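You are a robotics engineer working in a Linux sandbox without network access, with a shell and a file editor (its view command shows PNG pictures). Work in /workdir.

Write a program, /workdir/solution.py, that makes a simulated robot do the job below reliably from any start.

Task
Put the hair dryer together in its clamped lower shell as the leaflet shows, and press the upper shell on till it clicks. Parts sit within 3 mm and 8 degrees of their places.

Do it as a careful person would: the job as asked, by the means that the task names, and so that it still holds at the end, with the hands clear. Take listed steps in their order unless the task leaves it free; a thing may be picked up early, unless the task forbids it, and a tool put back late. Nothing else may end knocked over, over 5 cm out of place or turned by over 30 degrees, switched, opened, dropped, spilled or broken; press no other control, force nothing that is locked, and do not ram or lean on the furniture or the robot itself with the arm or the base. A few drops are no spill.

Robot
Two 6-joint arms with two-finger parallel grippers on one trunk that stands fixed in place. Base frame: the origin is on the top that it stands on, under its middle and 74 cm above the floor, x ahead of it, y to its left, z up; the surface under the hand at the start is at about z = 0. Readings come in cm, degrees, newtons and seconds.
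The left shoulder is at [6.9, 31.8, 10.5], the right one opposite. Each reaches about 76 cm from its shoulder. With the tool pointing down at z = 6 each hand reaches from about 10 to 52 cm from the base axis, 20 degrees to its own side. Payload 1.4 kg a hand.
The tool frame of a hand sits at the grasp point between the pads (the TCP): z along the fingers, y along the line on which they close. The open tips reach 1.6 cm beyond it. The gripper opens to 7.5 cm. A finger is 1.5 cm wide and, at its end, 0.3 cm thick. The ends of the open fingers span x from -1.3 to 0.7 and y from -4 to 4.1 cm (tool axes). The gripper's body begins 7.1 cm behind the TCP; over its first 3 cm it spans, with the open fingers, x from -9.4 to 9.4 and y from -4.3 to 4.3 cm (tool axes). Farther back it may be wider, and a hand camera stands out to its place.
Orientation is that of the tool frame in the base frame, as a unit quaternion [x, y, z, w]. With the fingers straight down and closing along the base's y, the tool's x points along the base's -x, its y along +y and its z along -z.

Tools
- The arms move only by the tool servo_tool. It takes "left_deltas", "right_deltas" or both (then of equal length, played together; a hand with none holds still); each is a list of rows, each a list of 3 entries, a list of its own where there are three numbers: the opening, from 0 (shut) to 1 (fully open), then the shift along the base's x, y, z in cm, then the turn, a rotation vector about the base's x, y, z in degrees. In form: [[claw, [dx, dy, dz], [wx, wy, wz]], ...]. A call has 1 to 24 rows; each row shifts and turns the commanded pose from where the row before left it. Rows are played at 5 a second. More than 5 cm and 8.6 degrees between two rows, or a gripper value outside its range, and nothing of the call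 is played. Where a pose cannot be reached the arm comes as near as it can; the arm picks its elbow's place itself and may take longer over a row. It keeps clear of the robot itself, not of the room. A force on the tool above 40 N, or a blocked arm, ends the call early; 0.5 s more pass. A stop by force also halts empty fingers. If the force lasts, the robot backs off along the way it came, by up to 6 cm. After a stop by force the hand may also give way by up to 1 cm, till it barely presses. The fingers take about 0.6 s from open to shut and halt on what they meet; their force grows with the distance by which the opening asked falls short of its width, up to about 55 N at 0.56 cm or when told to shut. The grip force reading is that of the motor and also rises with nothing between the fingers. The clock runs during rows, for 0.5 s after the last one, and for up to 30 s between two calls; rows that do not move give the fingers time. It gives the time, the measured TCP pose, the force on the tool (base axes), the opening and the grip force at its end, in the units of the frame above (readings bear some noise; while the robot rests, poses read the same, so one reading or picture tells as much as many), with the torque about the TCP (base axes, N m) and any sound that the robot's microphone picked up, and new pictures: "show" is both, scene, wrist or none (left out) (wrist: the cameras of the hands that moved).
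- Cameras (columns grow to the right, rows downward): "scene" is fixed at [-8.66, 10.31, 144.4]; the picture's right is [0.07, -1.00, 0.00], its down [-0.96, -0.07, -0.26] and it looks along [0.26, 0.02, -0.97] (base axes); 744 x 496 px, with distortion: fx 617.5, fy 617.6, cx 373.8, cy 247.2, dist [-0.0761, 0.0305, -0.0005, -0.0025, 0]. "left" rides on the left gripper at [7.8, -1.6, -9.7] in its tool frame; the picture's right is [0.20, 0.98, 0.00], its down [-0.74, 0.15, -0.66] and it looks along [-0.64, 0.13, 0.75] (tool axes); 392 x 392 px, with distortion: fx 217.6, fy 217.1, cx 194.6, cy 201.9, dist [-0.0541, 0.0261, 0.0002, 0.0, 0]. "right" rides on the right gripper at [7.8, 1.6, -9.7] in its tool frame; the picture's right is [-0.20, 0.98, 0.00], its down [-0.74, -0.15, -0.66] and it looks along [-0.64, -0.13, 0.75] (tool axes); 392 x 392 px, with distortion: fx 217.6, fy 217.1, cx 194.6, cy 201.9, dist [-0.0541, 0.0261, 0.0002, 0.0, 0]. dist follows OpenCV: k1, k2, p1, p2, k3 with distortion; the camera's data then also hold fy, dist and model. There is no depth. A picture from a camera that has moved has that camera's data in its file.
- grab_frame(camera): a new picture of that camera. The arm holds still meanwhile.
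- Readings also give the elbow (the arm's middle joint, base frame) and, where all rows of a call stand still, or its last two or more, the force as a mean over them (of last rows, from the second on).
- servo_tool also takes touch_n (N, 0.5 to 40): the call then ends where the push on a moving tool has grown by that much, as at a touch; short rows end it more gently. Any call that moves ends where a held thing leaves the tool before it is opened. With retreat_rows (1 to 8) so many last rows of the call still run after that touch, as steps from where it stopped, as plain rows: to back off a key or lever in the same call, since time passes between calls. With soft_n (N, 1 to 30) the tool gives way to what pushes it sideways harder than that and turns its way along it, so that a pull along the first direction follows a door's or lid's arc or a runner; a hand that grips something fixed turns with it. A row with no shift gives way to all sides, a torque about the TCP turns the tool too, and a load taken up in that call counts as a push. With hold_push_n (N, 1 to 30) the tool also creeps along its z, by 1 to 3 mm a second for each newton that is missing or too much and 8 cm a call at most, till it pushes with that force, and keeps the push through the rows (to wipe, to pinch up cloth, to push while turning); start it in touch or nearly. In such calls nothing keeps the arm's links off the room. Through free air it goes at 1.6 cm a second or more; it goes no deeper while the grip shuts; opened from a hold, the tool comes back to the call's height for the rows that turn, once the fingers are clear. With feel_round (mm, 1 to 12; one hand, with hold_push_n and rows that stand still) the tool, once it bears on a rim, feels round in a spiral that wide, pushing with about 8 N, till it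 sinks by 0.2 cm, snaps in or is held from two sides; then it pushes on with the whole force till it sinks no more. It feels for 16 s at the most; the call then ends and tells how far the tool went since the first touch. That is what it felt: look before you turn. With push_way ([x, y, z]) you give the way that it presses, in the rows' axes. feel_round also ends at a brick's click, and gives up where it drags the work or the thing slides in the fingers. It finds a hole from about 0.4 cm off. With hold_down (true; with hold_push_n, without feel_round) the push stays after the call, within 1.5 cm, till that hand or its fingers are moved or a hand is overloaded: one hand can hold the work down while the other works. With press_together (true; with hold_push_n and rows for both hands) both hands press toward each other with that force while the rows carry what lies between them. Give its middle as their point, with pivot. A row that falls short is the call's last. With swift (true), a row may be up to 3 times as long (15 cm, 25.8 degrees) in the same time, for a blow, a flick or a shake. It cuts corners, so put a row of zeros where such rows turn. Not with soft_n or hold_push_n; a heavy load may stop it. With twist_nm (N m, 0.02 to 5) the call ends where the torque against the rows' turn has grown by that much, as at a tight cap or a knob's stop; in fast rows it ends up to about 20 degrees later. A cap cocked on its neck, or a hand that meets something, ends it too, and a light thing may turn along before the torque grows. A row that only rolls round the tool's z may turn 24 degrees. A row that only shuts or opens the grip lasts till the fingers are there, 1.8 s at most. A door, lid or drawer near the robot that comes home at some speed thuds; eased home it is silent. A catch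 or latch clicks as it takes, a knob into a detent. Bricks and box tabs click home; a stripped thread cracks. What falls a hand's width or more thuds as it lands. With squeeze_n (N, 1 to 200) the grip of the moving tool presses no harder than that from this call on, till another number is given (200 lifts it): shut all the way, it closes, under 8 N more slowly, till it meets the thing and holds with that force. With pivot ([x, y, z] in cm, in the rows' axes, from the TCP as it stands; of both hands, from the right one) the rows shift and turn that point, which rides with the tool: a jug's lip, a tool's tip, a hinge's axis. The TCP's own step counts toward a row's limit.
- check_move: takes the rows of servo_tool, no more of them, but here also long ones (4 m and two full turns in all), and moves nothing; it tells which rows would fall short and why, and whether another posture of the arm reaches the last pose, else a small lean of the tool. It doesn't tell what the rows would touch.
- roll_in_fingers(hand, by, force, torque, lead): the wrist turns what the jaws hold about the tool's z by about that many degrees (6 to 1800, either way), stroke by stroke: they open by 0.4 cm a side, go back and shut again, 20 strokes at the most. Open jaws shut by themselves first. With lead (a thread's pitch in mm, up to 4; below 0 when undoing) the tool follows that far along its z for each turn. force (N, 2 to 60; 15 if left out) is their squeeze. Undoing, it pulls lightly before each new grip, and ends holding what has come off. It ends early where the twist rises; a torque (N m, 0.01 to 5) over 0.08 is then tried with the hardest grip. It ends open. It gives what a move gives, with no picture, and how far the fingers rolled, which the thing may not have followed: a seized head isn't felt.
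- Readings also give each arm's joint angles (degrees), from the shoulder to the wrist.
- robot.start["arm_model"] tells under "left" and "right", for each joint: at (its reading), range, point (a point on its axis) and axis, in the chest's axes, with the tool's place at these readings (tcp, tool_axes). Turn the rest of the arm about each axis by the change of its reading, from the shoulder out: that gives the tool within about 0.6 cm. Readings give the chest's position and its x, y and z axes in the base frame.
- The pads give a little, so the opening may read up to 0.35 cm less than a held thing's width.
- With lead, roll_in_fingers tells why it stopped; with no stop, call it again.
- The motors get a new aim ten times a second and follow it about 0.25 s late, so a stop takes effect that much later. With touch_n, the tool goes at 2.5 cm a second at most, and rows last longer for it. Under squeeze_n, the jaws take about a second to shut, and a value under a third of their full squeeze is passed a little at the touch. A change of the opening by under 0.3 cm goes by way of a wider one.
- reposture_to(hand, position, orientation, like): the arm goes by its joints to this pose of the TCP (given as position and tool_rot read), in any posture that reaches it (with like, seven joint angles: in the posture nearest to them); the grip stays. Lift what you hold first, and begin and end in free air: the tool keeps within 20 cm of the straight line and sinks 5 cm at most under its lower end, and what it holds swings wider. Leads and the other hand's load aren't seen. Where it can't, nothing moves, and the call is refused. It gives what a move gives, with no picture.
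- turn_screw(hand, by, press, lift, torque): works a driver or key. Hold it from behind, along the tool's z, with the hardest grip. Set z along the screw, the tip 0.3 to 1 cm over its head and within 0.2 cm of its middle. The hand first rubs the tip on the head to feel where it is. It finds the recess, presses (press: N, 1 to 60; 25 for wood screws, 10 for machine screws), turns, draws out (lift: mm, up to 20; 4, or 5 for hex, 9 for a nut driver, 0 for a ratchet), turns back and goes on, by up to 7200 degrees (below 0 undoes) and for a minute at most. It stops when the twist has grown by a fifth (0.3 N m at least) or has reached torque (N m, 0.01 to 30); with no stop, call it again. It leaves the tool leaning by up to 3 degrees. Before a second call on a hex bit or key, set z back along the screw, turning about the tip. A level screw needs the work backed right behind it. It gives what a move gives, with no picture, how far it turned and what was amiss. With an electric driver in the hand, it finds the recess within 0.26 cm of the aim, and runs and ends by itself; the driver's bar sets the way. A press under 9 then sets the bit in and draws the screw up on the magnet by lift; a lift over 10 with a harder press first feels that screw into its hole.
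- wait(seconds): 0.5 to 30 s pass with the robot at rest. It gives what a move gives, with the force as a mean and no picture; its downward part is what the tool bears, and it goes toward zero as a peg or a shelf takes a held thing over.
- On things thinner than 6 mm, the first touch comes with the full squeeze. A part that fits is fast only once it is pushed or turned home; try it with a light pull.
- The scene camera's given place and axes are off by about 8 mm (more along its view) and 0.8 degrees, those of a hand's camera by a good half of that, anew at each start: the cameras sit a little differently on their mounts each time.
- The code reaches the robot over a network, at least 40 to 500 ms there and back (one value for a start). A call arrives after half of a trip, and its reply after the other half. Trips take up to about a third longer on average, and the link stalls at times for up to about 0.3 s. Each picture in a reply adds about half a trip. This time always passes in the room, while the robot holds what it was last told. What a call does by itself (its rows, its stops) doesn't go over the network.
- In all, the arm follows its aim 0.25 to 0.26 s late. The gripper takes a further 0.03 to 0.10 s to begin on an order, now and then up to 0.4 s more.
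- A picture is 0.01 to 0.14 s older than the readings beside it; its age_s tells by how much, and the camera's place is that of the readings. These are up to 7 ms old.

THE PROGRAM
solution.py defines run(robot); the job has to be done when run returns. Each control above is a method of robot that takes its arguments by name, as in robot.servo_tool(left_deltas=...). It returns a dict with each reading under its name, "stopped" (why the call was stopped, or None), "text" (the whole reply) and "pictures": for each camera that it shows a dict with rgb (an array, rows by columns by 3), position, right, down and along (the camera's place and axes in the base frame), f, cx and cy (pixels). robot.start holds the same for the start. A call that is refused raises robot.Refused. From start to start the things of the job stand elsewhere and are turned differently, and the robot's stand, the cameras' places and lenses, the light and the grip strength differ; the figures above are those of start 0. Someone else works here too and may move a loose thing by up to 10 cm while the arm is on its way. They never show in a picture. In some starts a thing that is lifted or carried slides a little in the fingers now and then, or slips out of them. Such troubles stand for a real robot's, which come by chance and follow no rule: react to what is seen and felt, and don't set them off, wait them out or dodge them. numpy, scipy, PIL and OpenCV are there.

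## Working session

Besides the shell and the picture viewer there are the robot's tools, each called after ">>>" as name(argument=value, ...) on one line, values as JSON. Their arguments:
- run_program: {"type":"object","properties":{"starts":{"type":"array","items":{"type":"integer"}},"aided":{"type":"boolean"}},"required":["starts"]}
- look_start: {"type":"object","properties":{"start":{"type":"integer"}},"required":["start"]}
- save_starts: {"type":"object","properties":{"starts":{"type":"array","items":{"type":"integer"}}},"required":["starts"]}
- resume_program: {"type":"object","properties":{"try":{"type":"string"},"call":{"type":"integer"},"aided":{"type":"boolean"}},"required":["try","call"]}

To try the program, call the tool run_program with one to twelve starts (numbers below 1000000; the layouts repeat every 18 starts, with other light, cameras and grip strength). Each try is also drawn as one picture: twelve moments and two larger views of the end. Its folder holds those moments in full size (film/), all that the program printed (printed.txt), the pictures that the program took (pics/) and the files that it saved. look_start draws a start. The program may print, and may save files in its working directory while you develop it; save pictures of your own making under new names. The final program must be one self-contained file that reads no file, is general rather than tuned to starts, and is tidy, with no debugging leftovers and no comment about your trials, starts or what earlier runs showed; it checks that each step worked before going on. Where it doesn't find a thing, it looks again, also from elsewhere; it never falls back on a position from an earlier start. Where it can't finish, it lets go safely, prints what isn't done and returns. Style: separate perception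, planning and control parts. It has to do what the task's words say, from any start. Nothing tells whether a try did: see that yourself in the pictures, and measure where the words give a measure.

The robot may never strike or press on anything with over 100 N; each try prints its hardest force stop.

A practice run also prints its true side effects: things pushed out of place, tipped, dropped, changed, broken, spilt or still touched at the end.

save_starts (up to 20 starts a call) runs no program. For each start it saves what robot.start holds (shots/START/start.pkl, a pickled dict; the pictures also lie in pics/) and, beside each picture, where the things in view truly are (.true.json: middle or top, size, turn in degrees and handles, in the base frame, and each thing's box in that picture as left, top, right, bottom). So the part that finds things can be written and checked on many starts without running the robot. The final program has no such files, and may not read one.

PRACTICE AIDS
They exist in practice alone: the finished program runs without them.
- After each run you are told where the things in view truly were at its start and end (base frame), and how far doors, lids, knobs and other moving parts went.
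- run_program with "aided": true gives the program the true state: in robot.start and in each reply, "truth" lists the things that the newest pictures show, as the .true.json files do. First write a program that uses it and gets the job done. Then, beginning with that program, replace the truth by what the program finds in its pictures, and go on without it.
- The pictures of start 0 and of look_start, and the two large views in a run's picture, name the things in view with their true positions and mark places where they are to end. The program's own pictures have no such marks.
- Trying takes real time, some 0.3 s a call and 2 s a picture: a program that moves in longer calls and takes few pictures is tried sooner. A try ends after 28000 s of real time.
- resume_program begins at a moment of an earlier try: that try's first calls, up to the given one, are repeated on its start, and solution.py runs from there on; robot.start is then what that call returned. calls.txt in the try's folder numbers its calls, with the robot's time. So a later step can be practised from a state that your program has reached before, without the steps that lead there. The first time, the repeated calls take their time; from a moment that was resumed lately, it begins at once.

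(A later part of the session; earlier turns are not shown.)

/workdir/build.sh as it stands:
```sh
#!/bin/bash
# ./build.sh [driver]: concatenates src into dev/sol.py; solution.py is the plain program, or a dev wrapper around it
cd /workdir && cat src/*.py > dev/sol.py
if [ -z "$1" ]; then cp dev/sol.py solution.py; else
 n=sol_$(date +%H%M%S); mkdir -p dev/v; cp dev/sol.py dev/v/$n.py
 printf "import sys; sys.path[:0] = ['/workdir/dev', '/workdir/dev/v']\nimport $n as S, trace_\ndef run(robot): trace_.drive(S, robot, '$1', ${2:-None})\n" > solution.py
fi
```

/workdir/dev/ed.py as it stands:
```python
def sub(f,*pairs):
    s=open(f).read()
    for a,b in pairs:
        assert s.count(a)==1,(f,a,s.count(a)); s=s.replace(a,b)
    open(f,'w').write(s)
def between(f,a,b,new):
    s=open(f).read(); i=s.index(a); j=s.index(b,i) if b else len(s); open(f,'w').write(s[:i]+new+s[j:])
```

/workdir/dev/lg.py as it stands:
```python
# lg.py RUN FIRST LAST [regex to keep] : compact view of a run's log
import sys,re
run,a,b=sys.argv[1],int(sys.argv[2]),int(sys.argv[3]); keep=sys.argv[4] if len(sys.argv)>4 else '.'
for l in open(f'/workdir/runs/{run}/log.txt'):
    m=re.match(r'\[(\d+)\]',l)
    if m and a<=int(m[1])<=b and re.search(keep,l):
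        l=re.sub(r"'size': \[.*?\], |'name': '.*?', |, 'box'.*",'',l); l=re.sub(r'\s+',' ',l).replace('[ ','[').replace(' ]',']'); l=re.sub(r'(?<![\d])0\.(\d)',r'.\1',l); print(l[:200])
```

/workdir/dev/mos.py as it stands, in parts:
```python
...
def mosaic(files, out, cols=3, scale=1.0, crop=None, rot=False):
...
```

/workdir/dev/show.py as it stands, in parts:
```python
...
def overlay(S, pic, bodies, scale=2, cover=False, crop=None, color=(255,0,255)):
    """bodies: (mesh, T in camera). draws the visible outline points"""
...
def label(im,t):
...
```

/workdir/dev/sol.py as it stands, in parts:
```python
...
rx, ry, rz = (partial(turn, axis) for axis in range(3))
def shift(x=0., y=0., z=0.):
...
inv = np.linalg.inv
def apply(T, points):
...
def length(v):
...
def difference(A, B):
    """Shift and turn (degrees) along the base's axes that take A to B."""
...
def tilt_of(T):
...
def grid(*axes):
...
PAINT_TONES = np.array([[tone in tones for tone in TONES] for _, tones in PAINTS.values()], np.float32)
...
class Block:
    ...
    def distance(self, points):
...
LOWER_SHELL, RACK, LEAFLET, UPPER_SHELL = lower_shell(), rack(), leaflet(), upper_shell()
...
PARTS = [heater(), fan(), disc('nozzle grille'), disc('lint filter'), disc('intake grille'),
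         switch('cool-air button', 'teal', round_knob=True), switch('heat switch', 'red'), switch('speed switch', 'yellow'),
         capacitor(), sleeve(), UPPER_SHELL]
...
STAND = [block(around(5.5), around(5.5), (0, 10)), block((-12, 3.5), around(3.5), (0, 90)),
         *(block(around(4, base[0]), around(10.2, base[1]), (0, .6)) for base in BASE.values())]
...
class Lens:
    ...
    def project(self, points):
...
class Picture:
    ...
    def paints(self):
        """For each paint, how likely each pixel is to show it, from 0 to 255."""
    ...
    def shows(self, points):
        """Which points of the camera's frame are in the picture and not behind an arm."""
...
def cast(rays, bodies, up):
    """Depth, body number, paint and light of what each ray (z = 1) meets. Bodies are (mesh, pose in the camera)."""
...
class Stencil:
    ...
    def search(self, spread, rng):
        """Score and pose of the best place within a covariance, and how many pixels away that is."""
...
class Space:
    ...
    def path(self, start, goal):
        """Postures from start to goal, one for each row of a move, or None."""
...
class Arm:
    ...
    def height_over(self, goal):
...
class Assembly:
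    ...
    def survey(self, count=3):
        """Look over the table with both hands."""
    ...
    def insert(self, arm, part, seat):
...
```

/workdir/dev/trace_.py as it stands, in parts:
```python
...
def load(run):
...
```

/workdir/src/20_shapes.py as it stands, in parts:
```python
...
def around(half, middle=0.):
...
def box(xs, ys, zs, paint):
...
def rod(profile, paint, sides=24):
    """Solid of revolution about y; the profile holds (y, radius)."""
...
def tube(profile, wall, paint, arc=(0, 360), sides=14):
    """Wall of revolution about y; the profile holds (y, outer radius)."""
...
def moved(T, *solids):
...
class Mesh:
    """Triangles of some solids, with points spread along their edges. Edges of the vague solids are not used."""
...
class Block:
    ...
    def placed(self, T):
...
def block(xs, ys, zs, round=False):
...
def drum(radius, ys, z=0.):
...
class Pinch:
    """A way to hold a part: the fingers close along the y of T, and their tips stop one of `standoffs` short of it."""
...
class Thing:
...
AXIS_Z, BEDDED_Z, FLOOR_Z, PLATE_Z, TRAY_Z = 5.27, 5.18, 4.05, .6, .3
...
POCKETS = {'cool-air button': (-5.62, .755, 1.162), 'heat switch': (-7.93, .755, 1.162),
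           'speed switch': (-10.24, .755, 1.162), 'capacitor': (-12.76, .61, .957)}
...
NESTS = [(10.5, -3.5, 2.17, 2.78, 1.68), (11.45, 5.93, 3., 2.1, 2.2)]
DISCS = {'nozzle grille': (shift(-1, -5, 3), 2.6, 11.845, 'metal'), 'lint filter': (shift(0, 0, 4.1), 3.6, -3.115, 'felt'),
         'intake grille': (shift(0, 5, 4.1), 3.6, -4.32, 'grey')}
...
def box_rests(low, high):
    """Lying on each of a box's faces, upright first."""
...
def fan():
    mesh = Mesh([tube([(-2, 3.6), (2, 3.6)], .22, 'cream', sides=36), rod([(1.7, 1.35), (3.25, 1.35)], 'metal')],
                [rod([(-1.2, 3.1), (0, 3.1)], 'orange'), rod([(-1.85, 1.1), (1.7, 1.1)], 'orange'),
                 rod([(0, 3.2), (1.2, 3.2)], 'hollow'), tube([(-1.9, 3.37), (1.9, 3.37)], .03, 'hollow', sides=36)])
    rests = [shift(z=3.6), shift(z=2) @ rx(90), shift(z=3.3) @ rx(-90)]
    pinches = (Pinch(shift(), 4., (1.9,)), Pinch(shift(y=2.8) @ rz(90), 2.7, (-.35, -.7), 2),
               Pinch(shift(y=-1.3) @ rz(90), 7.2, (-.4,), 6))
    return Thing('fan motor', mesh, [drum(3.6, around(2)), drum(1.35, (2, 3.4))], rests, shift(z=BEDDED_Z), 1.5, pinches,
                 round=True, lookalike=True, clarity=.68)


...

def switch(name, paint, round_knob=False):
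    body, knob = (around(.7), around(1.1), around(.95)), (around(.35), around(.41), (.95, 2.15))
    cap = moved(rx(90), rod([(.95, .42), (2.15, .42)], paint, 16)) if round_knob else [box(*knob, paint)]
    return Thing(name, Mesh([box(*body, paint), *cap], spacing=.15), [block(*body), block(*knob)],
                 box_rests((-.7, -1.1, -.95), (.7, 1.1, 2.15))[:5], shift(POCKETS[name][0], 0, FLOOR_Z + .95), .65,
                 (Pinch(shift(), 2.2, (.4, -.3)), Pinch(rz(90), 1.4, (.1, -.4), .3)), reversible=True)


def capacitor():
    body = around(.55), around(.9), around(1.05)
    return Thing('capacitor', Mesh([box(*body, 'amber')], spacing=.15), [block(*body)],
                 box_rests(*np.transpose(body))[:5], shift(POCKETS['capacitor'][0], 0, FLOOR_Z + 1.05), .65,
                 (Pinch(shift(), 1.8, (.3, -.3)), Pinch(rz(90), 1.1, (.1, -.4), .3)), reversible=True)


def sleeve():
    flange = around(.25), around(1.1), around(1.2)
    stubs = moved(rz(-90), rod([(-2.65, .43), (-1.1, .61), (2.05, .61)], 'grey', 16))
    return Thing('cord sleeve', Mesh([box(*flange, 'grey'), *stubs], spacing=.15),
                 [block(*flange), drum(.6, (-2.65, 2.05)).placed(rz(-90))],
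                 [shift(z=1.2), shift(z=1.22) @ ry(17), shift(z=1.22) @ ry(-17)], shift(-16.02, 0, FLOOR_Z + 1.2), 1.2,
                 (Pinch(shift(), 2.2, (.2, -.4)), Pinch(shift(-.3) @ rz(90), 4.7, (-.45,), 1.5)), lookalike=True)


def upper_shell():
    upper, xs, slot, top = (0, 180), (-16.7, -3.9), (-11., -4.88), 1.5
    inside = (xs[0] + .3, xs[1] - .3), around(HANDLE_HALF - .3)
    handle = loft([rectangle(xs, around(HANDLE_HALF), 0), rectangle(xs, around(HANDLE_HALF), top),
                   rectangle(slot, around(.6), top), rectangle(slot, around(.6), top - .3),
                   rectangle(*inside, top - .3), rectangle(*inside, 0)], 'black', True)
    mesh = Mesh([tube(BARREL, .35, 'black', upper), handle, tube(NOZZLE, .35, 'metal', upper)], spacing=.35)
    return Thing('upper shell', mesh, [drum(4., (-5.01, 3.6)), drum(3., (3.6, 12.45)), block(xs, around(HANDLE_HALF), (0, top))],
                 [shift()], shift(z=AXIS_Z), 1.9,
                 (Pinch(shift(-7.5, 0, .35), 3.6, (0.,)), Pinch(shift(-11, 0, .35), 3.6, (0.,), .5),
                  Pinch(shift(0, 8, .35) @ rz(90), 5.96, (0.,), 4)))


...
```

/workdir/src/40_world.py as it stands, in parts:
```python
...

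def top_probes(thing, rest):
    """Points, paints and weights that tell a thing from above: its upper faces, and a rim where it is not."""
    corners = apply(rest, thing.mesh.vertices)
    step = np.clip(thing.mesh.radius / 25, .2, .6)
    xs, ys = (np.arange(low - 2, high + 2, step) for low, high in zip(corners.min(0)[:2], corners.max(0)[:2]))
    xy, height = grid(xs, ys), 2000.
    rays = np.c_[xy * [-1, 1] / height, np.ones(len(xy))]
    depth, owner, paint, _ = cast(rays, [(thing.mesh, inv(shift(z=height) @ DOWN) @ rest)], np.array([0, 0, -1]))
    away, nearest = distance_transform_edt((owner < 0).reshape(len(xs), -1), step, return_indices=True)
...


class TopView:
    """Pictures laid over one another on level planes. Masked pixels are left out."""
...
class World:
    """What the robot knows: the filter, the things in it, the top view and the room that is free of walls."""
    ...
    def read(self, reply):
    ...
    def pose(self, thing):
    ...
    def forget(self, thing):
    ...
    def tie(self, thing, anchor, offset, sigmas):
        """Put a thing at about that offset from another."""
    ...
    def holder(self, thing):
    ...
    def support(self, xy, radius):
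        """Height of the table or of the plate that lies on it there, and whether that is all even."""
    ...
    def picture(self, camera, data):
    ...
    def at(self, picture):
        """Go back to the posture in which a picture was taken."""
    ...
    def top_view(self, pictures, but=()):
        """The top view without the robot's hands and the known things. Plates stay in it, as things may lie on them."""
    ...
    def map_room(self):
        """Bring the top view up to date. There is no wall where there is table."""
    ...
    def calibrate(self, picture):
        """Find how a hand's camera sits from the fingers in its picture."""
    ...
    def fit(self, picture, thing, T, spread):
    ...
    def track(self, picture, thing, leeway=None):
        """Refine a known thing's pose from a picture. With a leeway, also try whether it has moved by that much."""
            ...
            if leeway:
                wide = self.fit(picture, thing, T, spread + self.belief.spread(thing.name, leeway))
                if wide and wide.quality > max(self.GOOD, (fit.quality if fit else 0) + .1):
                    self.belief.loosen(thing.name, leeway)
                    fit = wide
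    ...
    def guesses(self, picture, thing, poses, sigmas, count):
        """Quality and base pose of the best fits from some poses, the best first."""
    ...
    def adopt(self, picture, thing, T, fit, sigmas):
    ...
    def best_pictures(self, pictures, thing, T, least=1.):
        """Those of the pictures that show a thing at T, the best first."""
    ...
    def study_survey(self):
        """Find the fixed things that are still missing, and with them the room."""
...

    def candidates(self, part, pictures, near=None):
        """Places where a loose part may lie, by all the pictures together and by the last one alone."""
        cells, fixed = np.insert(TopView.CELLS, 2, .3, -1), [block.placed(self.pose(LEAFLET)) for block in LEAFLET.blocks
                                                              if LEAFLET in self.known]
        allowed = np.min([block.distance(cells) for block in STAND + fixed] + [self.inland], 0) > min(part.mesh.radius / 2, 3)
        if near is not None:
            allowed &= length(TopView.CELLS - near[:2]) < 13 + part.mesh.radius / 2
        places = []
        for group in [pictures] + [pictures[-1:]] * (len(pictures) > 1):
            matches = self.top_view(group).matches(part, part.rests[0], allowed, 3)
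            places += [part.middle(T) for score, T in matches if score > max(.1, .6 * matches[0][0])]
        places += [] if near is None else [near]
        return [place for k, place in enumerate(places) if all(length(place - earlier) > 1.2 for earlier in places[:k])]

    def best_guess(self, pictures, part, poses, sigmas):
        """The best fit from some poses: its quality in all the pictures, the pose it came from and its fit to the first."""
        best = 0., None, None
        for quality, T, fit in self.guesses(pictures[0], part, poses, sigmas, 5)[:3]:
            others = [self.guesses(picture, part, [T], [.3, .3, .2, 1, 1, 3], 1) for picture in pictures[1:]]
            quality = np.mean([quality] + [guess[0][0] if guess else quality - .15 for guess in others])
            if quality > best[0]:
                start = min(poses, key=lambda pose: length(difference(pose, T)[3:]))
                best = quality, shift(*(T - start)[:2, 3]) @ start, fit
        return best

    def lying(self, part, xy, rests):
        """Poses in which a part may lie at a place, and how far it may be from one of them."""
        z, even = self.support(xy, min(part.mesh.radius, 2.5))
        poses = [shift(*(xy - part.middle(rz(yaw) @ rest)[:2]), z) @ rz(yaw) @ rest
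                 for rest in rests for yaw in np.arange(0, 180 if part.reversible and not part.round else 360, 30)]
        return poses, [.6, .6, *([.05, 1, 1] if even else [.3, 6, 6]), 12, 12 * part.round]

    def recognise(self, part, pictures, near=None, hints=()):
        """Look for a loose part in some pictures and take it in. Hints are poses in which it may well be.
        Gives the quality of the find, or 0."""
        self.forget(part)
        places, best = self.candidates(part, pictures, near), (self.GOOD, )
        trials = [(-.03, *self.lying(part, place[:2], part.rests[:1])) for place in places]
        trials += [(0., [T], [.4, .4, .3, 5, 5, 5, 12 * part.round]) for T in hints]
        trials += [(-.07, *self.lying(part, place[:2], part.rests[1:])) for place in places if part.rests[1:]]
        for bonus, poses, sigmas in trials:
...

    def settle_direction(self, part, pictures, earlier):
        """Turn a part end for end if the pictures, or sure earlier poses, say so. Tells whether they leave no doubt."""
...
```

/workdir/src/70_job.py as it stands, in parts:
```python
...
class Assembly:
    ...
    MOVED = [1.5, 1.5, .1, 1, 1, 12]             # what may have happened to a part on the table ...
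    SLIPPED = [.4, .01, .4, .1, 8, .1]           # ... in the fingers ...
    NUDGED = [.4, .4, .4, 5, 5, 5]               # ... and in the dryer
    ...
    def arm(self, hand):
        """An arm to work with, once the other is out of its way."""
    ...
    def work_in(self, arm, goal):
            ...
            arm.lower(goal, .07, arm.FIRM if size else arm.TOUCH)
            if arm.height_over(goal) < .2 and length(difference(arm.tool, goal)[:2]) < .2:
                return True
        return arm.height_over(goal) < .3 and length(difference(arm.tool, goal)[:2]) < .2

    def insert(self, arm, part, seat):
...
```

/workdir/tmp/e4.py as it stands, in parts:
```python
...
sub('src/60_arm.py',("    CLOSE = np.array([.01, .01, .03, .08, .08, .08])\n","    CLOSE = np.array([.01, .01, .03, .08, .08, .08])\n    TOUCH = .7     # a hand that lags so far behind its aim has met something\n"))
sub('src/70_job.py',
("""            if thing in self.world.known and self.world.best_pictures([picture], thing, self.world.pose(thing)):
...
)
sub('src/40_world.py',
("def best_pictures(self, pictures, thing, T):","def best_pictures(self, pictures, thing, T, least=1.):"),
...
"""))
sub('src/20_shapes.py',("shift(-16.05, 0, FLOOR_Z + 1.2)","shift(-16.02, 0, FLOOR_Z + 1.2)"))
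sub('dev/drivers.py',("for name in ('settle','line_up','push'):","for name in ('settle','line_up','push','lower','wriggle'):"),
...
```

```bash
cd /workdir && rm -rf tmp/src_016 && cp -r src tmp/src_016 && cat > tmp/ed1.py <<'E'
import sys; sys.path.insert(0,'dev')
from ed import sub, between
f='src/20_shapes.py'
sub(f,("(shift(-1, -5, 3), 2.6, 11.845, 'metal')","(shift(-1, -5, 3), 2.56, 11.845, 'metal')"),
 ("tube([(-2, 3.6), (2, 3.6)], .22, 'cream', sides=36)","tube([(-2.01, 3.63), (2.01, 3.63)], .23, 'cream', sides=36)"),
 ("rests, shift(z=BEDDED_Z), 1.5, pinches,\n                 round=True, lookalike=True","rests, shift(0, -.04, BEDDED_Z), 1.5,\n                 pinches, round=True, lookalike=True"))
between(f,"def switch(","def upper_shell",'''def switch(name, paint, round_knob=False):
    body, knob = (around(.7), around(1.1), around(.95)), (around(.35 + .07 * round_knob), around(.42), (.95, 2.15))
    cap = moved(rx(90), rod([(.95, .42), (2.15, .42)], paint, 16)) if round_knob else [box(*knob, paint)]
    pinches = (Pinch(shift(z=1.55), .84, (-.35, -.2, -.05)), Pinch(shift(z=1.55) @ rz(90), 2 * knob[0][1], (-.35, -.2, -.05), .1),
               Pinch(shift(), 2.2, (.5, -.3), 2.5), Pinch(rz(90), 1.4, (.1, -.4), 3))
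    return Thing(name, Mesh([box(*body, paint), *cap], spacing=.15), [block(*body), block(*knob)],
                 box_rests((-.7, -1.1, -.95), (.7, 1.1, 2.15))[:5], shift(POCKETS[name][0], 0, FLOOR_Z + .95), .65, pinches,
                 reversible=True)


def capacitor():
    body = around(.55), around(.9), around(1.05)
    return Thing('capacitor', Mesh([box(*body, 'amber')], spacing=.15), [block(*body)],
                 box_rests(*np.transpose(body))[:5], shift(POCKETS['capacitor'][0], 0, FLOOR_Z + 1.05), .65,
                 (Pinch(shift(), 1.8, (.35, -.3)), Pinch(rz(90), 1.1, (.2, -.4), .6)), reversible=True)


def sleeve():
    flange = around(.245), around(1.08), around(1.18)
    stubs = moved(rz(-90), rod([(-2.6, .42), (-1.08, .6), (2.01, .6)], 'grey', 16))
    rests = [shift(z=z + .02 * bool(tip)) @ ry(tip) @ rx(roll) for roll, z in ((0, 1.18), (90, 1.08)) for tip in (0, 16, -16)]
    return Thing('cord sleeve', Mesh([box(*flange, 'grey'), *stubs], spacing=.15),
                 [block(*flange), drum(.6, (-2.6, 2.)).placed(rz(-90))], rests, shift(-16.03, 0, FLOOR_Z + 1.18), 1.2,
                 (Pinch(shift(), 2.2, (.45, .15, -.4)), Pinch(shift(-.3) @ rz(90), 4.7, (-.45,), 1.5)), lookalike=True)


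''')
E
python tmp/ed1.py && ./build.sh job && python - <<'E'
import sys; sys.path.insert(0,'/workdir/dev')
import trace_
C=trace_.load('016_start35')
for t in C[0][2]['truth']: print(t['name'],t['size'],t['centre'],t.get('foot_top_z'))
E
```

```text
nozzle grille [0.4, 5.2, 5.2] [31.5, 39.0, 3.0] [0.4, 5.6]
lint filter [0.4, 7.2, 7.2] [32.5, 44.0, 4.1] [0.5, 7.7]
intake grille [0.4, 7.2, 7.2] [32.5, 49.0, 4.1] [0.5, 7.7]
heater coil [5.4, 5.2, 5.2] [47.0, 5.3, 2.6] [0.0, 5.2]
fan motor [5.4, 7.2, 7.2] [27.3, 27.3, 4.2] [0.6, 7.8]
cool-air button [2.2, 1.4, 3.1] [18.1, 11.3, 1.6] [0.0, 3.1]
speed switch [2.2, 1.4, 3.1] [15.6, 3.8, 1.6] [0.0, 3.1]
capacitor [1.8, 1.1, 2.1] [13.8, 14.3, 1.1] [0.0, 2.1]
cord sleeve [2.2, 4.6, 2.4] [23.0, -21.0, 1.2] [0.0, 2.4]
upper dryer shell [17.4, 20.5, 3.9] [57.2, -24.4, 1.9] [0.0, 3.9]
leaflet [42.0, 19.3, 26.5] [62.6, 18.2, 13.3] [0.0, 26.5]
```

```bash
cd /workdir && cat > tmp/ed2.py <<'E'
import sys; sys.path.insert(0,'dev')
from ed import sub, between
sub('src/20_shapes.py',("Pinch(shift(), 2.2, (.45, .15, -.4)), Pinch(shift(-.3) @ rz(90), 4.7,","Pinch(shift(), 2.16, (.45, .15, -.4)), Pinch(shift(-.3) @ rz(90), 4.6,"))
sub('src/40_world.py',("""                if wide and wide.quality > max(self.GOOD, (fit.quality if fit else 0) + .1):
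""","""                lifted = wide and self.holder(thing) and (picture.pose @ (wide.T - T))[2, 3] > -.1
                if wide and wide.quality > max(self.GOOD, (fit.quality if fit else 0) + (.3 if lifted else .1)):
"""))
sub('src/70_job.py',("SLIPPED = [.4, .01, .4, .1, 8, .1] ","SLIPPED = [.3, .01, .4, .1, 8, .1] "),
("""            if arm.height_over(goal) < .2 and length(difference(arm.tool, goal)[:2]) < .2:
                return True
        return arm.height_over(goal) < .3 and length(difference(arm.tool, goal)[:2]) < .2
""","""            if arm.height_over(goal) < .2:
                break
        return arm.height_over(goal) < .3 and length(difference(arm.tool, goal)[:2]) < .35
"""))
E
python tmp/ed2.py && ./build.sh job && grep -h "opening" runs/016_start{21,24,35,29}/log.txt | grep " 0.00 ->" | awk '{print $5,$7}' | sort -n | tr '\n' ';'; cat tmp/r1.py; python dev/lg.py 016_start29 0 9999 "IN PLACE|SETBACK" | cut -c1-170
```

```text
-> grip;-> grip;-> grip;-> grip;-> grip;-> grip;-> grip;-> grip;-> grip;-> grip;-> grip;-> grip;-> grip;-> grip;-> grip;-> grip;-> grip;-> grip;-> grip;-> grip;-> grip;-> grip;-> grip;-> grip;-> grip;-> grip;-> grip;-> grip;-> grip;-> grip;-> grip;-> grip;-> grip;-> grip;-> grip;-> grip;-> grip;-> grip;-> grip;-> grip;-> grip;-> grip;-> grip;-> grip;-> grip;-> grip;-> grip;-> grip;-> grip;-> grip;-> grip;-> grip;-> grip;-> grip;-> grip;# router on all layouts, from the truth
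import sys,time,pickle; sys.path.insert(0,'dev'); sys.path.insert(0,'tmp')
from replay import *
from fake import truth
def world(s):
    st=pickle.load(open(f'shots/{s}/start.pkl','rb')); d=truth(s); w=S.World(st); w.survey.append(w.picture('scene',st['pictures']['scene']))
    t=d['nozzle grille']; R=S.rz(t['yaw']+90); F=S.shift(*t['centre'][:2])@R@S.shift(9.3,-19.6); w.put(S.LOWER_SHELL,F,[.1]*6)
    w.put(S.RACK,S.shift(*d['lint filter']['centre'][:2])@R,[.1]*6)
    t=d.get('leaflet'); w.put(S.LEAFLET,S.shift(*t['centre'][:2])@S.rz(t['yaw']+90)@S.shift(-9.65) if t else F@S.shift(11,-2),[.1]*6)
    for p in S.PARTS:
        t=d.get(NAMES.get(p.name,p.name))
        if t: R=S.rz(t['yaw']+90); w.put(p,S.shift(*(t['centre']-p.middle(R)))@R,[.1]*6)
    if s%18==16: w.put(S.PARTS[9],S.shift(15.1,-34.3,1.2)@S.rz(174),[.1]*6)
    w.map_room(); c=np.array([(-35,-48),(73,-48),(73,100),(-35,100)]) if s%18!=9 else np.array([(-50,-40),(105,-40),(105,47),(-50,47)]); w.walls=S.ConvexHull(c).equations
    return w
if __name__=='__main__':
  for s in map(int,sys.argv[1:]):
    w=world(s); out=[]; t0=time.time()
    for p in S.PARTS:
        if p not in w.known: out.append('?'); continue
        r=S.Router(w,p); step=r.next_step(); cost,steps=r.chain()
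        out.append(p.name[:4]+':'+('NONE' if step is None else '>'.join(r.moves[m][0][0].upper()+'%.0f'%(180-S.tilt_of(r.places[t]@r.moves[m][1].T))+('' if r.moves[m][1].width==p.pinches[0].width else 'w%.1f'%r.moves[m][1].width) for m,o,t in steps)+'(%.1f)'%cost))
        w.put(p,w.pose(S.LOWER_SHELL)@p.seat,[.1]*6)
    print(s,' '.join(out),'%.0fs'%(time.time()-t0),flush=True)
[25] SETBACK the heater coil is not where it was 
[79] IN PLACE? heater coil True [.04 -.11 -.11] [.14 1.48] truth {'centre': [35.5, 32.6, 5.2], 'yaw': 90.0, 'tilt': 121, 'foot_top_z': [1.6, 8.7]} 
[123] IN PLACE? fan motor True [-.08 .03 .15] [.14 .38] truth {'centre': [35.5, 25.2, 5.1], 'yaw': -90.0, 'tilt': 8, 'foot_top_z': [1.1, 9.2]} 
[168] IN PLACE? nozzle grille True [.02 .09 -.08] [.11 .5] truth {'centre': [35.5, 36.3, 5.2], 'yaw': -90.0, 'tilt': 2, 'foot_top_z': [2.5, 7.8]} 
[214] IN PLACE? lint filter True [-.04 -.06 -.01] [.07 2.07] truth {'centre': [35.5, 21.2, 5.1], 'yaw': -90.0, 'tilt': 2, 'foot_top_z': [1.5, 8.8]} 
[258] IN PLACE? intake grille True [-.02 -.1 .07] [.11 1.68] truth {'centre': [35.5, 20.0, 5.1], 'yaw': -90.0, 'tilt': 3, 'foot_top_z': [1.5, 8.8]} 
[305] IN PLACE? cool-air button True [-.05 -.05 .06] [.09 .77] truth {'centre': [29.9, 24.4, 5.5], 'yaw': 90.0, 'tilt': 0, 'foot_top_z': [4.0, 7.1]} 
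[349] IN PLACE? heat switch True [-.01 .01 .01] [.02 .83] truth {'centre': [27.6, 24.4, 5.5], 'yaw': 90.0, 'tilt': 0, 'foot_top_z': [4.0, 7.1]} 
[416] IN PLACE? speed switch True [-.02 -.05 .22] [.18 1.1] truth {'centre': [25.9, 24.4, 5.5], 'yaw': -89.0, 'tilt': 46, 'foot_top_z': [3.9, 7.0]} 
[467] IN PLACE? capacitor True [.06 -.07 -.11] [.12 1.03] truth {'centre': [22.8, 24.4, 5.0], 'yaw': -90.0, 'tilt': 0, 'foot_top_z': [4.0, 6.1]} 
[515] IN PLACE? cord sleeve True [-.08 -.03 .04] [.09 .31] truth {'centre': [19.2, 24.4, 5.2], 'yaw': -90.0, 'tilt': 0, 'foot_top_z': [4.0, 6.4]} 
[517] IN PLACE? heater coil True [.04 -.15 -.12] [.18 3.63] truth {'centre': [35.5, 32.5, 5.2], 'yaw': 90.0, 'tilt': 121, 'foot_top_z': [1.6, 8.7]} 
[517] IN PLACE? fan motor True [-.06 .06 .1] [.12 .59] truth {'centre': [35.5, 25.2, 5.1], 'yaw': -90.0, 'tilt': 8, 'foot_top_z': [1.1, 9.2]} 
[517] IN PLACE? nozzle grille True [-0. .11 -.05] [.12 1.25] truth {'centre': [35.5, 36.3, 5.2], 'yaw': -90.0, 'tilt': 2, 'foot_top_z': [2.5, 7.8]} 
[517] IN PLACE? cool-air button True [.02 -0. -.06] [.05 .51] truth {'centre': [29.9, 24.4, 5.5], 'yaw': 90.0, 'tilt': 0, 'foot_top_z': [4.0, 7.1]} 
[517] IN PLACE? heat switch True [.03 .05 -.06] [.07 1.31] truth {'centre': [27.6, 24.4, 5.5], 'yaw': 90.0, 'tilt': 0, 'foot_top_z': [4.0, 7.1]} 
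[519] IN PLACE? lint filter True [-.07 .1 0.] [.12 1.74] truth {'centre': [35.5, 21.4, 5.1], 'yaw': -90.0, 'tilt': 3, 'foot_top_z': [1.5, 8.8]} 
[519] IN PLACE? intake grille True [-.01 -.09 .03] [.09 1.65] truth {'centre': [35.5, 20.0, 5.1], 'yaw': -90.0, 'tilt': 3, 'foot_top_z': [1.5, 8.8]} 
[521] IN PLACE? speed switch True [.04 -.04 .23] [.18 .59] truth {'centre': [25.9, 24.4, 5.5], 'yaw': -89.0, 'tilt': 46, 'foot_top_z': [3.9, 7.0]} 
[521] IN PLACE? capacitor True [.05 0. -.07] [.08 .78] truth {'centre': [22.8, 24.4, 5.0], 'yaw': -90.0, 'tilt': 0, 'foot_top_z': [4.0, 6.1]} 
[521] IN PLACE? cord sleeve True [-.07 -.02 .01] [.08 .35] truth {'centre': [19.2, 24.4, 5.2], 'yaw': -90.0, 'tilt': 0, 'foot_top_z': [4.0, 6.4]} 
[614] IN PLACE? upper shell True [.03 .04 .09] [.09 .57] truth {'centre': [29.1, 28.1, 7.3], 'yaw': -90.0, 'tilt': 0, 'foot_top_z': [5.3, 9.2]} 
```

```bash
cd /workdir && cat > tmp/o3.py <<'E'
import re,glob,collections,numpy as np
D=collections.defaultdict(list)
for f in glob.glob('runs/016*/log.txt'):
    for l in open(f):
        if m:=re.search(r'ROUTE (.*?) (left|right) lean\d+ w(\S+)',l): k=(m[1],m[3])
        if m:=re.search(r'opening \w+ 0.00 -> (\S+)',l): D[k].append(float(m[1]))
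for k,v in D.items(): print(k,sorted(v))
E
python tmp/o3.py; (OMP_NUM_THREADS=1 python tmp/r1.py 0 1 3 5 6 9 > tmp/o1.txt &  OMP_NUM_THREADS=1 python tmp/r1.py 11 12 14 15 16 17 > tmp/o2.txt; wait); cat tmp/o1.txt tmp/o2.txt | sed 's/heat:[^ ]* fan.*inta:[^ ]* //'
```

```text
('heater coil', '5.4') [5.32, 5.33, 5.34, 5.34, 5.35, 5.35, 5.35, 5.37, 5.39, 5.41, 5.41, 5.42, 5.45]
('fan motor', '4.0') [3.94, 3.95, 3.96, 3.96, 3.96, 3.97, 3.97, 3.97, 3.98, 4.0, 4.01]
('nozzle grille', '0.4') [0.28, 0.31, 0.31, 0.31, 0.31, 0.32, 0.32, 0.32, 0.32, 0.32]
('heater coil', '5.2') [5.07]
('lint filter', '0.4') [0.3, 0.3, 0.3, 0.3, 0.3, 0.31, 0.31, 0.32, 0.32]
('intake grille', '0.4') [0.28, 0.3, 0.3, 0.32, 0.32, 0.32, 0.33, 0.33]
('cool-air button', '2.2') [2.1, 2.1, 2.1, 2.11, 2.12, 2.12, 2.13, 2.13, 2.14]
('heat switch', '2.2') [2.09, 2.1, 2.11, 2.11, 2.11, 2.11, 2.12, 2.12]
('speed switch', '2.2') [2.09, 2.1, 2.11, 2.11, 2.12]
('capacitor', '1.8') [1.72, 1.73, 1.73, 1.75]
('cord sleeve', '2.2') [2.08, 2.08, 2.09, 2.09, 2.1, 2.1, 2.11, 2.14, 2.3]
('upper shell', '3.6') [3.53, 3.54, 3.55, 3.55, 3.56, 3.56, 3.57, 3.57, 3.58, 3.59]
('fan motor', '2.7') [2.71]
('capacitor', '1.1') [1.03, 1.04]
('speed switch', '1.4') [1.31, 1.34]
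('fan motor', '7.2') [7.09]
('cool-air button', '1.4') [1.31]
('heat switch', '1.4') [1.31]
('upper shell', '6.0') [5.75]
0 cool:L30(1.7) heat:L0(0.1) spee:L0(0.1) capa:L10(0.4) cord:R0>L0(2.2) uppe:R30>L0(3.3) 14s
1 cool:L10(0.1) heat:L0(0.1) spee:L10(0.1) capa:L0(0.1) cord:R0>L0(2.2) uppe:R20>L0(2.8) 10s
3 cool:L10(0.2) heat:R20(1.0) spee:R30w0.7(1.9) capa:R20(0.7) cord:R30w4.6>R10(6.4) uppe:R20(0.8) 14s
5 cool:L0(0.1) heat:R40w0.7(2.0) spee:L10(0.1) capa:L0(0.1) cord:R10>L0(2.3) uppe:R0>L0(2.4) 13s
6 cool:R40(2.0) heat:L0w0.7(0.3) spee:R30w0.7(1.8) capa:L0(0.1) cord:R20w4.6>L0(5.6) uppe:R40(2.8) 15s
9 cool:R30(1.0) heat:R20(0.5) spee:R40>R20(4.7) capa:L50>R10(19.2) cord:L20w4.6(5.6) uppe:NONE 14s
11 cool:L0(0.1) heat:L10(0.1) spee:L20(0.5) capa:R0>L0(2.2) cord:L0(0.1) uppe:R10>L0(2.8) 13s
12 cool:L0(0.1) heat:L10(0.1) spee:L10(0.2) capa:L0(0.1) cord:L10(0.2) uppe:R40(2.6) 12s
14 cool:L0(0.1) heat:R40w0.7(2.0) spee:L20w0.7(0.8) capa:L0(0.1) cord:R0>L0(2.2) uppe:R20>L0(2.7) 12s
15 cool:L10(0.1) heat:L40(1.8) ? capa:L20w1.1(1.7) cord:L0(0.1) uppe:R10>L0(2.7) 11s
16 heat:L0(0.1) fan :L10(0.1) nozz:L0(0.5) lint:L10(0.3) ? cool:R20(0.7) heat:L0(0.1) ? capa:L0(0.2) cord:R40>L0(7.8) uppe:R30(1.4) 9s
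17 ? heat:L0(0.1) spee:L0(0.1) ? cord:L30(1.3) uppe:R30>L0(4.0) 9s
```

```bash
cd /workdir && for r in 016_start16 016_start32 016_start33; do echo $r; python dev/lg.py $r 0 9999 "SETBACK|FIND .*switch|recognise (heat|speed|cool).*\[[0-9]{3}|IN PLACE.*switch" | sed "s/, 'foot_top.*//" | cut -c1-150 | tail -n 14; done; grep -h "slipped\|SETBACK" runs/014_start19/log.txt runs/013_start14/log.txt | head
```

```text
016_start16
[609] recognise cool-air button [609] q.00 1s 
[611] recognise cool-air button [609, 611] q.00 1s 
[613] recognise cool-air button [613] q.00 1s 
[632] recognise cool-air button [615, 618, 622, 625, 627, 630, 632] q.00 1s 
[632] SETBACK the cool-air button was not found 
[635] recognise cool-air button [635] q.00 1s 
[651] recognise cool-air button [637, 640, 642, 645, 647, 649, 651] q.00 2s 
[651] SETBACK the cool-air button was not found 
[654] recognise cool-air button [654] q.00 1s 
[670] recognise cool-air button [656, 659, 661, 664, 666, 668, 670] q.00 2s 
[670] SETBACK the cool-air button was not found 
[673] recognise cool-air button [673] q.00 1s 
[690] recognise cool-air button [675, 677, 679, 682, 685, 688, 690] q.00 1s 
[690] SETBACK the cool-air button was not found 
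016_start32
[484] recognise heat switch [470, 472, 475, 478, 480, 482, 484] q.00 1s 
[484] SETBACK the heat switch was not found 
[486] FIND heat switch t 928.8 
[487] recognise heat switch [487] q.00 1s 
[504] recognise heat switch [489, 492, 494, 497, 500, 502, 504] q.00 2s 
[504] SETBACK the heat switch was not found 
[506] FIND heat switch t 983.2 
[507] recognise heat switch [507] q.00 1s 
[524] recognise heat switch [509, 512, 514, 517, 520, 522, 524] q.00 2s 
[524] SETBACK the heat switch was not found 
[526] FIND heat switch t 1044.3 
[527] recognise heat switch [527] q.00 1s 
[544] recognise heat switch [529, 531, 533, 536, 539, 542, 544] q.00 1s 
[544] SETBACK the heat switch was not found 
016_start33
[307] recognise cool-air button [307] q1.03 at [16.42 -8.99 1.55] y129 err [-.88 -.49 -.05] y1 (t0) 1s 
[309] recognise cool-air button [307, 309] q1.03 at [16.5 -8.84 1.59] y129 err [-.8 -.34 -.01] y1 (t0) 1s 
[378] FIND heat switch t None 
[381] recognise heat switch [381] q1.05 at [45.26 -14.17 1.85] y-10 err [.16 -.37 -.05] y1 (t0) 0s 
[383] recognise heat switch [381, 383] q1.03 at [45.08 -14.14 1.86] y-10 err [-.02 -.34 -.04] y1 (t0) 1s 
[453] IN PLACE? heat switch True [.09 -0. .13] [.13 .28] truth {'centre': [33.2, 19.4, 5.5], 'yaw': 91.0, 'tilt': 47
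[453] FIND speed switch t None 
[455] recognise speed switch [455] q1.08 at [25.52 9.81 1.55] y20 err [-.28 .41 -.05] y1 (t0) 0s 
[457] recognise speed switch [455, 457] q1.08 at [25.41 9.85 1.57] y20 err [-.39 .45 -.03] y1 (t0) 1s 
[494] IN PLACE? speed switch True [-.01 -.04 -.07] [.07 .6] truth {'centre': [30.3, 19.4, 5.5], 'yaw': 90.0, 'tilt': 0
[598] IN PLACE? heat switch True [.03 -.02 .19] [.15 1.17] truth {'centre': [33.2, 19.4, 5.5], 'yaw': 91.0, 'tilt': 47
[598] IN PLACE? speed switch True [-.03 -.06 -.06] [.08 .75] truth {'centre': [30.3, 19.4, 5.5], 'yaw': 90.0, 'tilt': 0
[608] recognise heater coil [608] q.96 at [39.75 28.3 5.14] y2 err [-.75 .8 -.06] y2 (t44) 1s 
[610] recognise heater coil [608, 610] q.98 at [39.89 28.25 4.87] y1 err [-.61 .75 -.33] y1 (t44) 2s 
[77] SETBACK stopped in row 18 (left hand): the held thing left the tool; the commanded pose is now the measured one
[164] SETBACK stopped in row 17 (left hand): the held thing left the tool; the commanded pose is now the measured one
[212] SETBACK the fan motor is not where it was
[262] SETBACK the fan motor was not found
[33] SETBACK stopped in row 15 (left hand): the held thing left the tool; the commanded pose is now the measured one
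```

```bash
cd /workdir && for r in 016_start16 016_start32; do python dev/lg.py $r 0 9999 "SETBACK|recognise (heat|speed|cool).*\[[0-9]{3}" | grep -A3 -m1 "not sit" | cut -c1-150; done; python dev/lg.py 016_start29 0 9999 "track .* speed" | tail -n 3 | cut -c1-100;  python dev/lg.py 016_start33 0 9999 "track .* heat sw" | tail -n 3 | cut -c1-100; cat > tmp/v3.py <<'E'
# v3.py RUN:n ... : pictures of several runs
import sys; sys.path.insert(0,'dev')
from replay import *
ims=[]
for a in sys.argv[1:]:
    run,ns=a.split(':'); C=trace_.load(run)
    for n in map(int,ns.split(',')):
        for cam,d in C[n][2].get('pictures',{}).items(): ims.append(label(cv2.resize(d['rgb'],(400,400)),f'{run[4:]} {n}'))
mosaic(ims,'/workdir/tmp/a.png',cols=min(4,len(ims)))
E
```

```text
[603] SETBACK the cool-air button does not sit right 
[609] recognise cool-air button [609] q.00 1s 
[611] recognise cool-air button [609, 611] q.00 1s 
[613] recognise cool-air button [613] q.00 1s 
[448] SETBACK the heat switch does not sit right 
[452] recognise heat switch [452] q.84 at [33.07 18.91 6.06] y-2 err [-.13 -.49 .56] y-2 (t43) 0s 
[454] recognise heat switch [452, 454] q.67 at [33.19 18.84 5.91] y-1 err [-.01 -.56 .41] y-1 (t43) 1s 
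[456] recognise heat switch [452, 454, 456] q.65 at [33.19 18.84 5.91] y-1 err [-.01 -.56 .41] y-1 (t43) 1s 
[380] track 380 speed switch q.79 c.86 e.48 n65 d[-.01 -0. .01 .05 .01 -0.] at [24.19 24.76 7.07] y-
[416] track 416 speed switch q.67 c.78 e.38 n62 d[-0. -.08 -.04 .54 .43 .47] at [24.2 24.63 5.82] y-
[521] track 521 speed switch q.75 c.82 e.46 n48 d[.06 .01 .02 -.95 .02 .27] at [24.45 24.85 5.84] y-
[438] track 438 heat switch q.87 c.90 e.57 n76 d[-.18 -0. .21 -0. -2.74 -.02] at [32.05 20.06 7.29] 
[453] track 453 heat switch q.68 c.80 e.39 n58 d[.08 -.04 .12 .11 -.09 -.02] at [32.26 20. 5.69] y-1
[598] track 598 heat switch q.62 c.68 e.38 n51 d[-.07 -.02 .07 .43 -.78 -.22] at [32.19 19.99 5.74] 
```

```bash
cd /workdir && rm -f tmp/a.png && python tmp/v3.py 016_start16:609,611 016_start32:452,454 016_start29:416,521 016_start33:453,598
```

```text
(no output)
```

View /workdir/tmp/a.png

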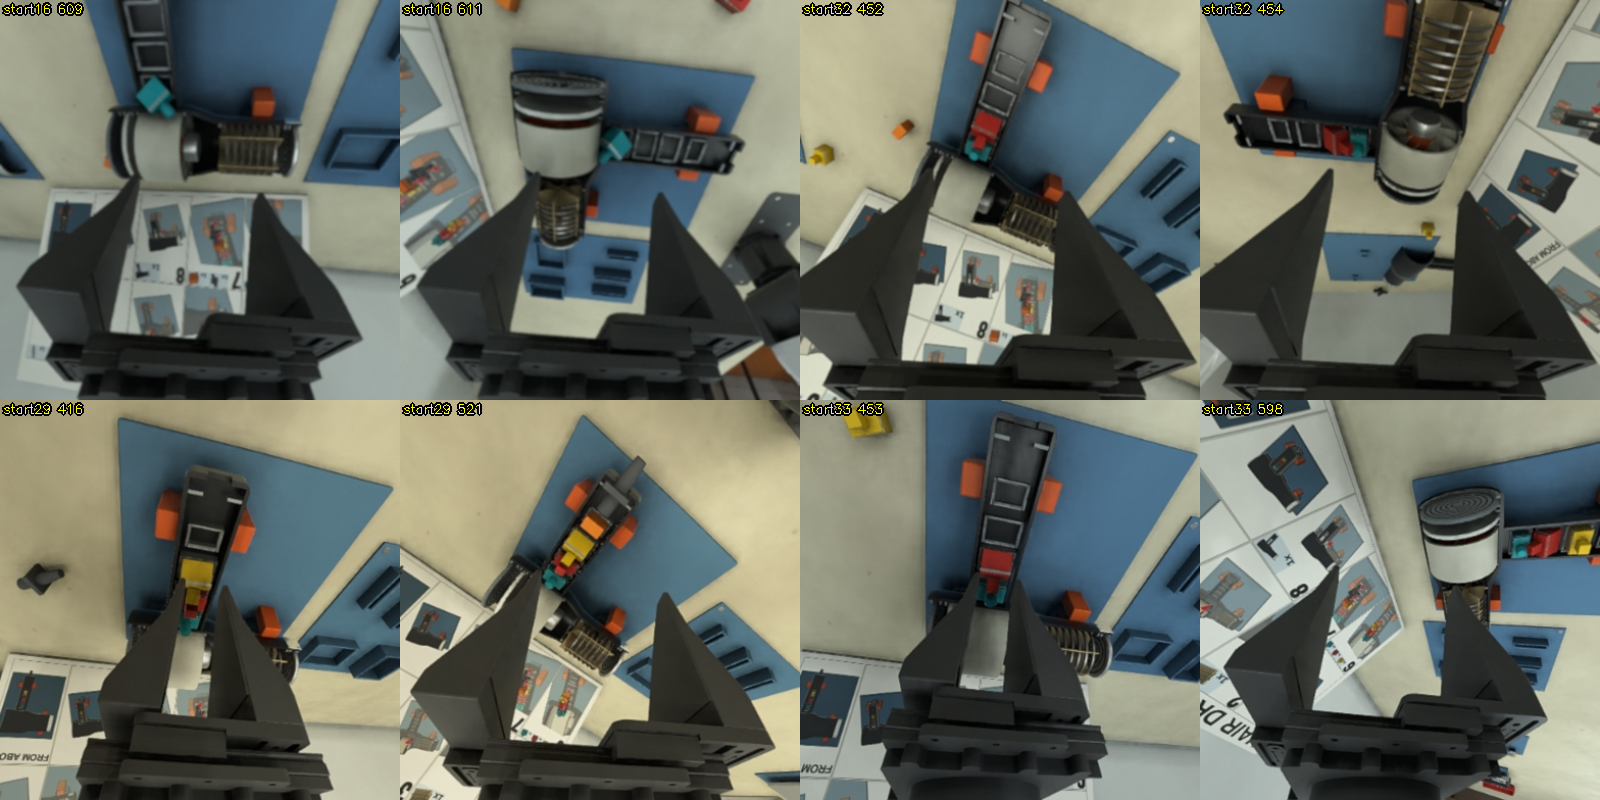

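```bash
cd /workdir && cat > tmp/ed3.py <<'E'
import sys; sys.path.insert(0,'dev')
from ed import sub, between
f='src/40_world.py'
between(f,"    def candidates(","    def settle_direction",'''    def candidates(self, part, pictures, near=None):
        """Places where a loose part may lie, by all the pictures together and by the last one alone."""
        cells, fixed = np.insert(TopView.CELLS, 2, .3, -1), [block.placed(self.pose(LEAFLET)) for block in LEAFLET.blocks
                                                              if LEAFLET in self.known]
        allowed = np.min([block.distance(cells) for block in STAND + fixed] + [self.inland], 0) > min(part.mesh.radius / 2, 3)
        if near is not None:
            allowed &= length(TopView.CELLS - near[:2]) < 13 + part.mesh.radius / 2
        places = []
        for group in [pictures] + [pictures[-1:]] * (len(pictures) > 1):
            matches = self.top_view(group).matches(part, part.rests[0], allowed, 3)
            places += [part.middle(T) for score, T in matches if score > max(.1, .6 * matches[0][0])]
        return distinct(places + ([] if near is None else [near]))

    def strays(self, part, picture):
        """Places on the known things where a picture shows a part's colours instead of theirs."""
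        step, own = 3, np.unique(part.mesh.paints)
        columns, rows = (np.arange(0, size, step) for size in picture.lens.size)
        uv = grid(columns, rows)
        with self.at(picture):
            rays, bodies = picture.lens.rays(uv), self.bodies(picture, part)
            depth, owner, paint, _ = cast(rays, bodies, picture.pose[2, :3])
        on = np.isin(owner, [k for k, (mesh, _) in enumerate(bodies) if mesh not in (picture.gripper, LEAFLET.mesh)])
        points = rays * np.where(on, depth, 0)[:, None]
        alien = PAINT_TONES[own] @ PAINT_TONES[paint].T == 0
        shown = (picture.paints[own][:, ::step, ::step].swapaxes(1, 2).reshape(len(own), -1) / 255 * alien).max(0)
        marked = np.flatnonzero(picture.shows(points) & (shown > .5))
        area, places = np.square(step * depth[marked] / picture.lens.focal[0]), []
        together = length(rays[marked, None] - rays[marked]) * depth[marked, None] < part.mesh.radius
        while len(places) < 2 and len(marked) and (together @ area).max() > .25 * part.mesh.radius ** 2:
            group = together[(together @ area).argmax()]
            middle = rays[marked[group]].mean(0) * (np.percentile(depth[marked[group]], 25) - part.mesh.radius / 3)
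            places.append(apply(picture.pose, middle))
            area = area * ~group
        return places

    def best_guess(self, pictures, part, poses, sigmas):
        """The best fit from some poses: its quality in all the pictures, the pose it came from and its fit to the first."""
        best = 0., None, None
        for quality, T, fit in self.guesses(pictures[0], part, poses, sigmas, max(5, len(poses) // 8))[:3 + len(poses) // 50]:
            others = [self.guesses(picture, part, [T], [.3, .3, .2, 1, 1, 3], 1) for picture in pictures[1:]]
            quality = np.mean([quality] + [guess[0][0] if guess else quality - .15 for guess in others])
            if quality > best[0]:
                start = min(poses, key=lambda pose: length(difference(pose, T)[3:]))
                best = quality, shift(*(T - start)[:2, 3]) @ start, fit
        return best

    def lying(self, part, xy, rests):
        """Poses in which a part may lie at a place, and how far it may be from one of them."""
        z, even = self.support(xy, min(part.mesh.radius, 2.5))
        poses = [shift(*(xy - part.middle(rz(yaw) @ rest)[:2]), z) @ rz(yaw) @ rest
                 for rest in rests for yaw in np.arange(0, 180 if part.reversible and not part.round else 360, 30)]
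        return poses, [.6, .6, *([.05, 1, 1] if even else [.3, 6, 6]), 12, 12 * part.round]

    def caught(self, part, place):
        """The same for a part that may be caught on something in any way."""
        turns = Rotation.concatenate([Rotation.create_group('I') * Rotation.random(random_state=self.rng) for _ in range(3)])
        return list(pose(turns, place - turns.apply(part.mesh.middle))), [.5, .5, .5, 12, 12, 12, 0]

    def trials(self, part, pictures, near, hints):
        """Groups of poses to try for a part, the likely ones first: bonus, poses and how far it may be from them."""
        places = self.candidates(part, pictures, near)
        for place in places:
            yield -.03, *self.lying(part, place[:2], part.rests[:1])
        for T in hints:
            yield 0., [T], [.4, .4, .3, 5, 5, 5, 12 * part.round]
        for place in places * (len(part.rests) > 1):
            yield -.07, *self.lying(part, place[:2], part.rests[1:])
        if near is not None:
            places = [place for picture in pictures[-2:] for place in self.strays(part, picture)] + [
                place for place in places if not self.support(place[:2], part.mesh.radius)[1]]
            for place in distinct([place for place in places if length(place - near) < 15])[:3]:
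                yield -.12, *self.caught(part, place)

    def recognise(self, part, pictures, near=None, hints=()):
        """Look for a loose part in some pictures and take it in. Hints are poses in which it may well be.
        Gives the quality of the find, or 0."""
        self.forget(part)
        best = self.GOOD,
        for bonus, poses, sigmas in self.trials(part, pictures, near, hints):
            if chosen := self.best_pictures(pictures, part, poses[0])[:2]:
                quality, T, fit = self.best_guess(chosen, part, poses, sigmas)
                if quality + bonus > best[0]:
                    best = quality + bonus, chosen, T, fit, np.multiply(sigmas, [6, 6, 1, 1, 1, 2.5, 1])
            if best[0] > self.SURE + .1:
                break
        if len(best) == 1:
            return 0.
        quality, (first, *others), *guess = best
        self.adopt(first, part, *guess)
        for picture in others:
            self.track(picture, part)
        return quality

''')
sub(f,("def top_probes(",'''def distinct(places):
    return [place for k, place in enumerate(places) if all(length(place - earlier) > 1.2 for earlier in places[:k])]


def top_probes('''))
E
python tmp/ed3.py && ./build.sh job && cat > dev/state.py <<'E'
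# rebuilds a World at some calls of a run, from its tracks
import sys,pickle; sys.path.insert(0,'/workdir/dev')
from replay import *
TH={t.name:t for t in S.PARTS+[S.RACK,S.LEAFLET,S.LOWER_SHELL]}
def tracks(run):
    out=[]
    with open(f'/workdir/runs/{run}/tracks.pkl','rb') as f:
        while True:
            try: out.append(pickle.load(f))
            except EOFError: return out
def state(run,ns,fitted):
    C=trace_.load(run); w=S.World(C[0][2]); truth={}; pics={}; done=False
    for n,(name,kw,r) in enumerate(C[:max(ns)+1]):
        for t in r.get('truth',[]): truth[t['name']]=t
        if 'left_position' in r: w.read(r)
        if n>21 and not done: w.study_survey(); done=True
        for cam,p in r.get('pictures',{}).items():
            if not done:
                pic=w.picture(cam,p); pic.n=n
                if cam!='scene': w.calibrate(pic)
                if cam=='scene' or n: w.survey.append(pic)
                if n==0 and cam=='scene': w.map_room()
            elif n in ns or n%3==0:
                pic=w.picture(cam,p); pic.n=n
                for th in (S.LOWER_SHELL,S.RACK):
                    if th in w.known and w.best_pictures([pic],th,w.pose(th),.03): w.track(pic,th)
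                if n in ns: pics[n]=pic
    for p in fitted: w.tie(p,S.LOWER_SHELL,p.seat,[.05,.05,.05,1,1,1])
    return w,[pics[n] for n in ns],truth
E
cat > tmp/d2.py <<'E'
import sys,time,os; sys.path.insert(0,'/workdir/dev')
from state import *
cases=[('016_start16',(609,611),5,5),('016_start32',(452,454),6,6),('016_start29',(416,521),7,7),('016_start33',(453,598),6,6)]
ims=[]
for run,ns,k,nf in cases:
    fn=f'tmp/st_{run}_{ns[0]}.pkl'
    w,pics,truth=state(run,ns,S.PARTS[:nf]); part=S.PARTS[k]; seat=w.pose(S.LOWER_SHELL)@part.seat
    print(run,truth[part.name]['centre'],truth[part.name]['tilt'],'seat',part.middle(seat),'strays',[w.strays(part,p) for p in pics])
    for use in (pics[:1],pics,pics):
        t=time.time(); q=w.recognise(part,use,part.middle(seat),[seat])
        print('   q%.2f'%q,q and (part.middle(w.pose(part)),S.tilt_of(w.pose(part)).round()),'%.0fs'%(time.time()-t),flush=True)
    if q:
      for p in pics:
        with w.at(p):
            T=S.inv(p.pose)@w.pose(part); P=part.middle(T); r=p.lens.focal[0]*3.5/P[2]
            ims.append(cv2.resize(overlay(S,p,[(part.mesh,T)],5,crop=(p.lens.project(P),r)),(350,350),interpolation=cv2.INTER_AREA))
mosaic(ims,'/workdir/tmp/a.png',cols=4)
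E
rm -f tmp/a.png; python tmp/d2.py
```

```text
016_start16 [30.7, 14.7, 5.6] 65 seat [30.19 14.48  5.58] strays [[array([30.65, 14.3 ,  5.46])], [array([30.67, 14.61,  5.32])]]
   q0.88 (array([30.89, 14.46,  5.31]), np.float64(131.0)) 5s
   q0.81 (array([30.92, 14.74,  5.76]), np.float64(66.0)) 5s
   q0.80 (array([30.93, 14.73,  5.83]), np.float64(67.0)) 6s
016_start32 [33.2, 19.4, 5.5] 43 seat [32.99 18.84  5.58] strays [[array([33.05, 18.92,  5.31]), array([36.81, 27.28,  3.52])], [array([33.2 , 18.83,  5.29]), array([28.77, 21.91,  3.72])]]
   q0.96 (array([33.35, 18.95,  5.63]), np.float64(41.0)) 3s
   q0.92 (array([33.48, 18.92,  5.55]), np.float64(43.0)) 13s
   q0.91 (array([33.48, 18.93,  5.55]), np.float64(43.0)) 13s
016_start29 [25.9, 24.4, 5.5] 46 seat [24.22 24.45  5.6 ] strays [[array([24.45, 24.48,  5.3 ])], [array([24.53, 24.44,  5.36])]]
   q1.01 (array([24.32, 24.14,  4.54]), np.float64(148.0)) 3s
   q0.89 (array([24.13, 24.8 ,  4.5 ]), np.float64(153.0)) 4s
   q0.91 (array([24.74, 24.25,  4.65]), np.float64(135.0)) 4s
016_start33 [33.2, 19.4, 5.5] 47 seat [31.8  19.37  5.6 ] strays [[array([31.91, 19.32,  5.33]), array([35.73, 27.49,  4.  ])], [array([32.08, 19.37,  5.52]), array([36.2 , 27.65,  3.08])]]
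   q0.98 (array([32.4 , 19.33,  5.36]), np.float64(49.0)) 3s
   q0.88 (array([32.35, 19.41,  5.43]), np.float64(46.0)) 7s
   q0.94 (array([32.35, 19.37,  5.44]), np.float64(45.0)) 7s
```

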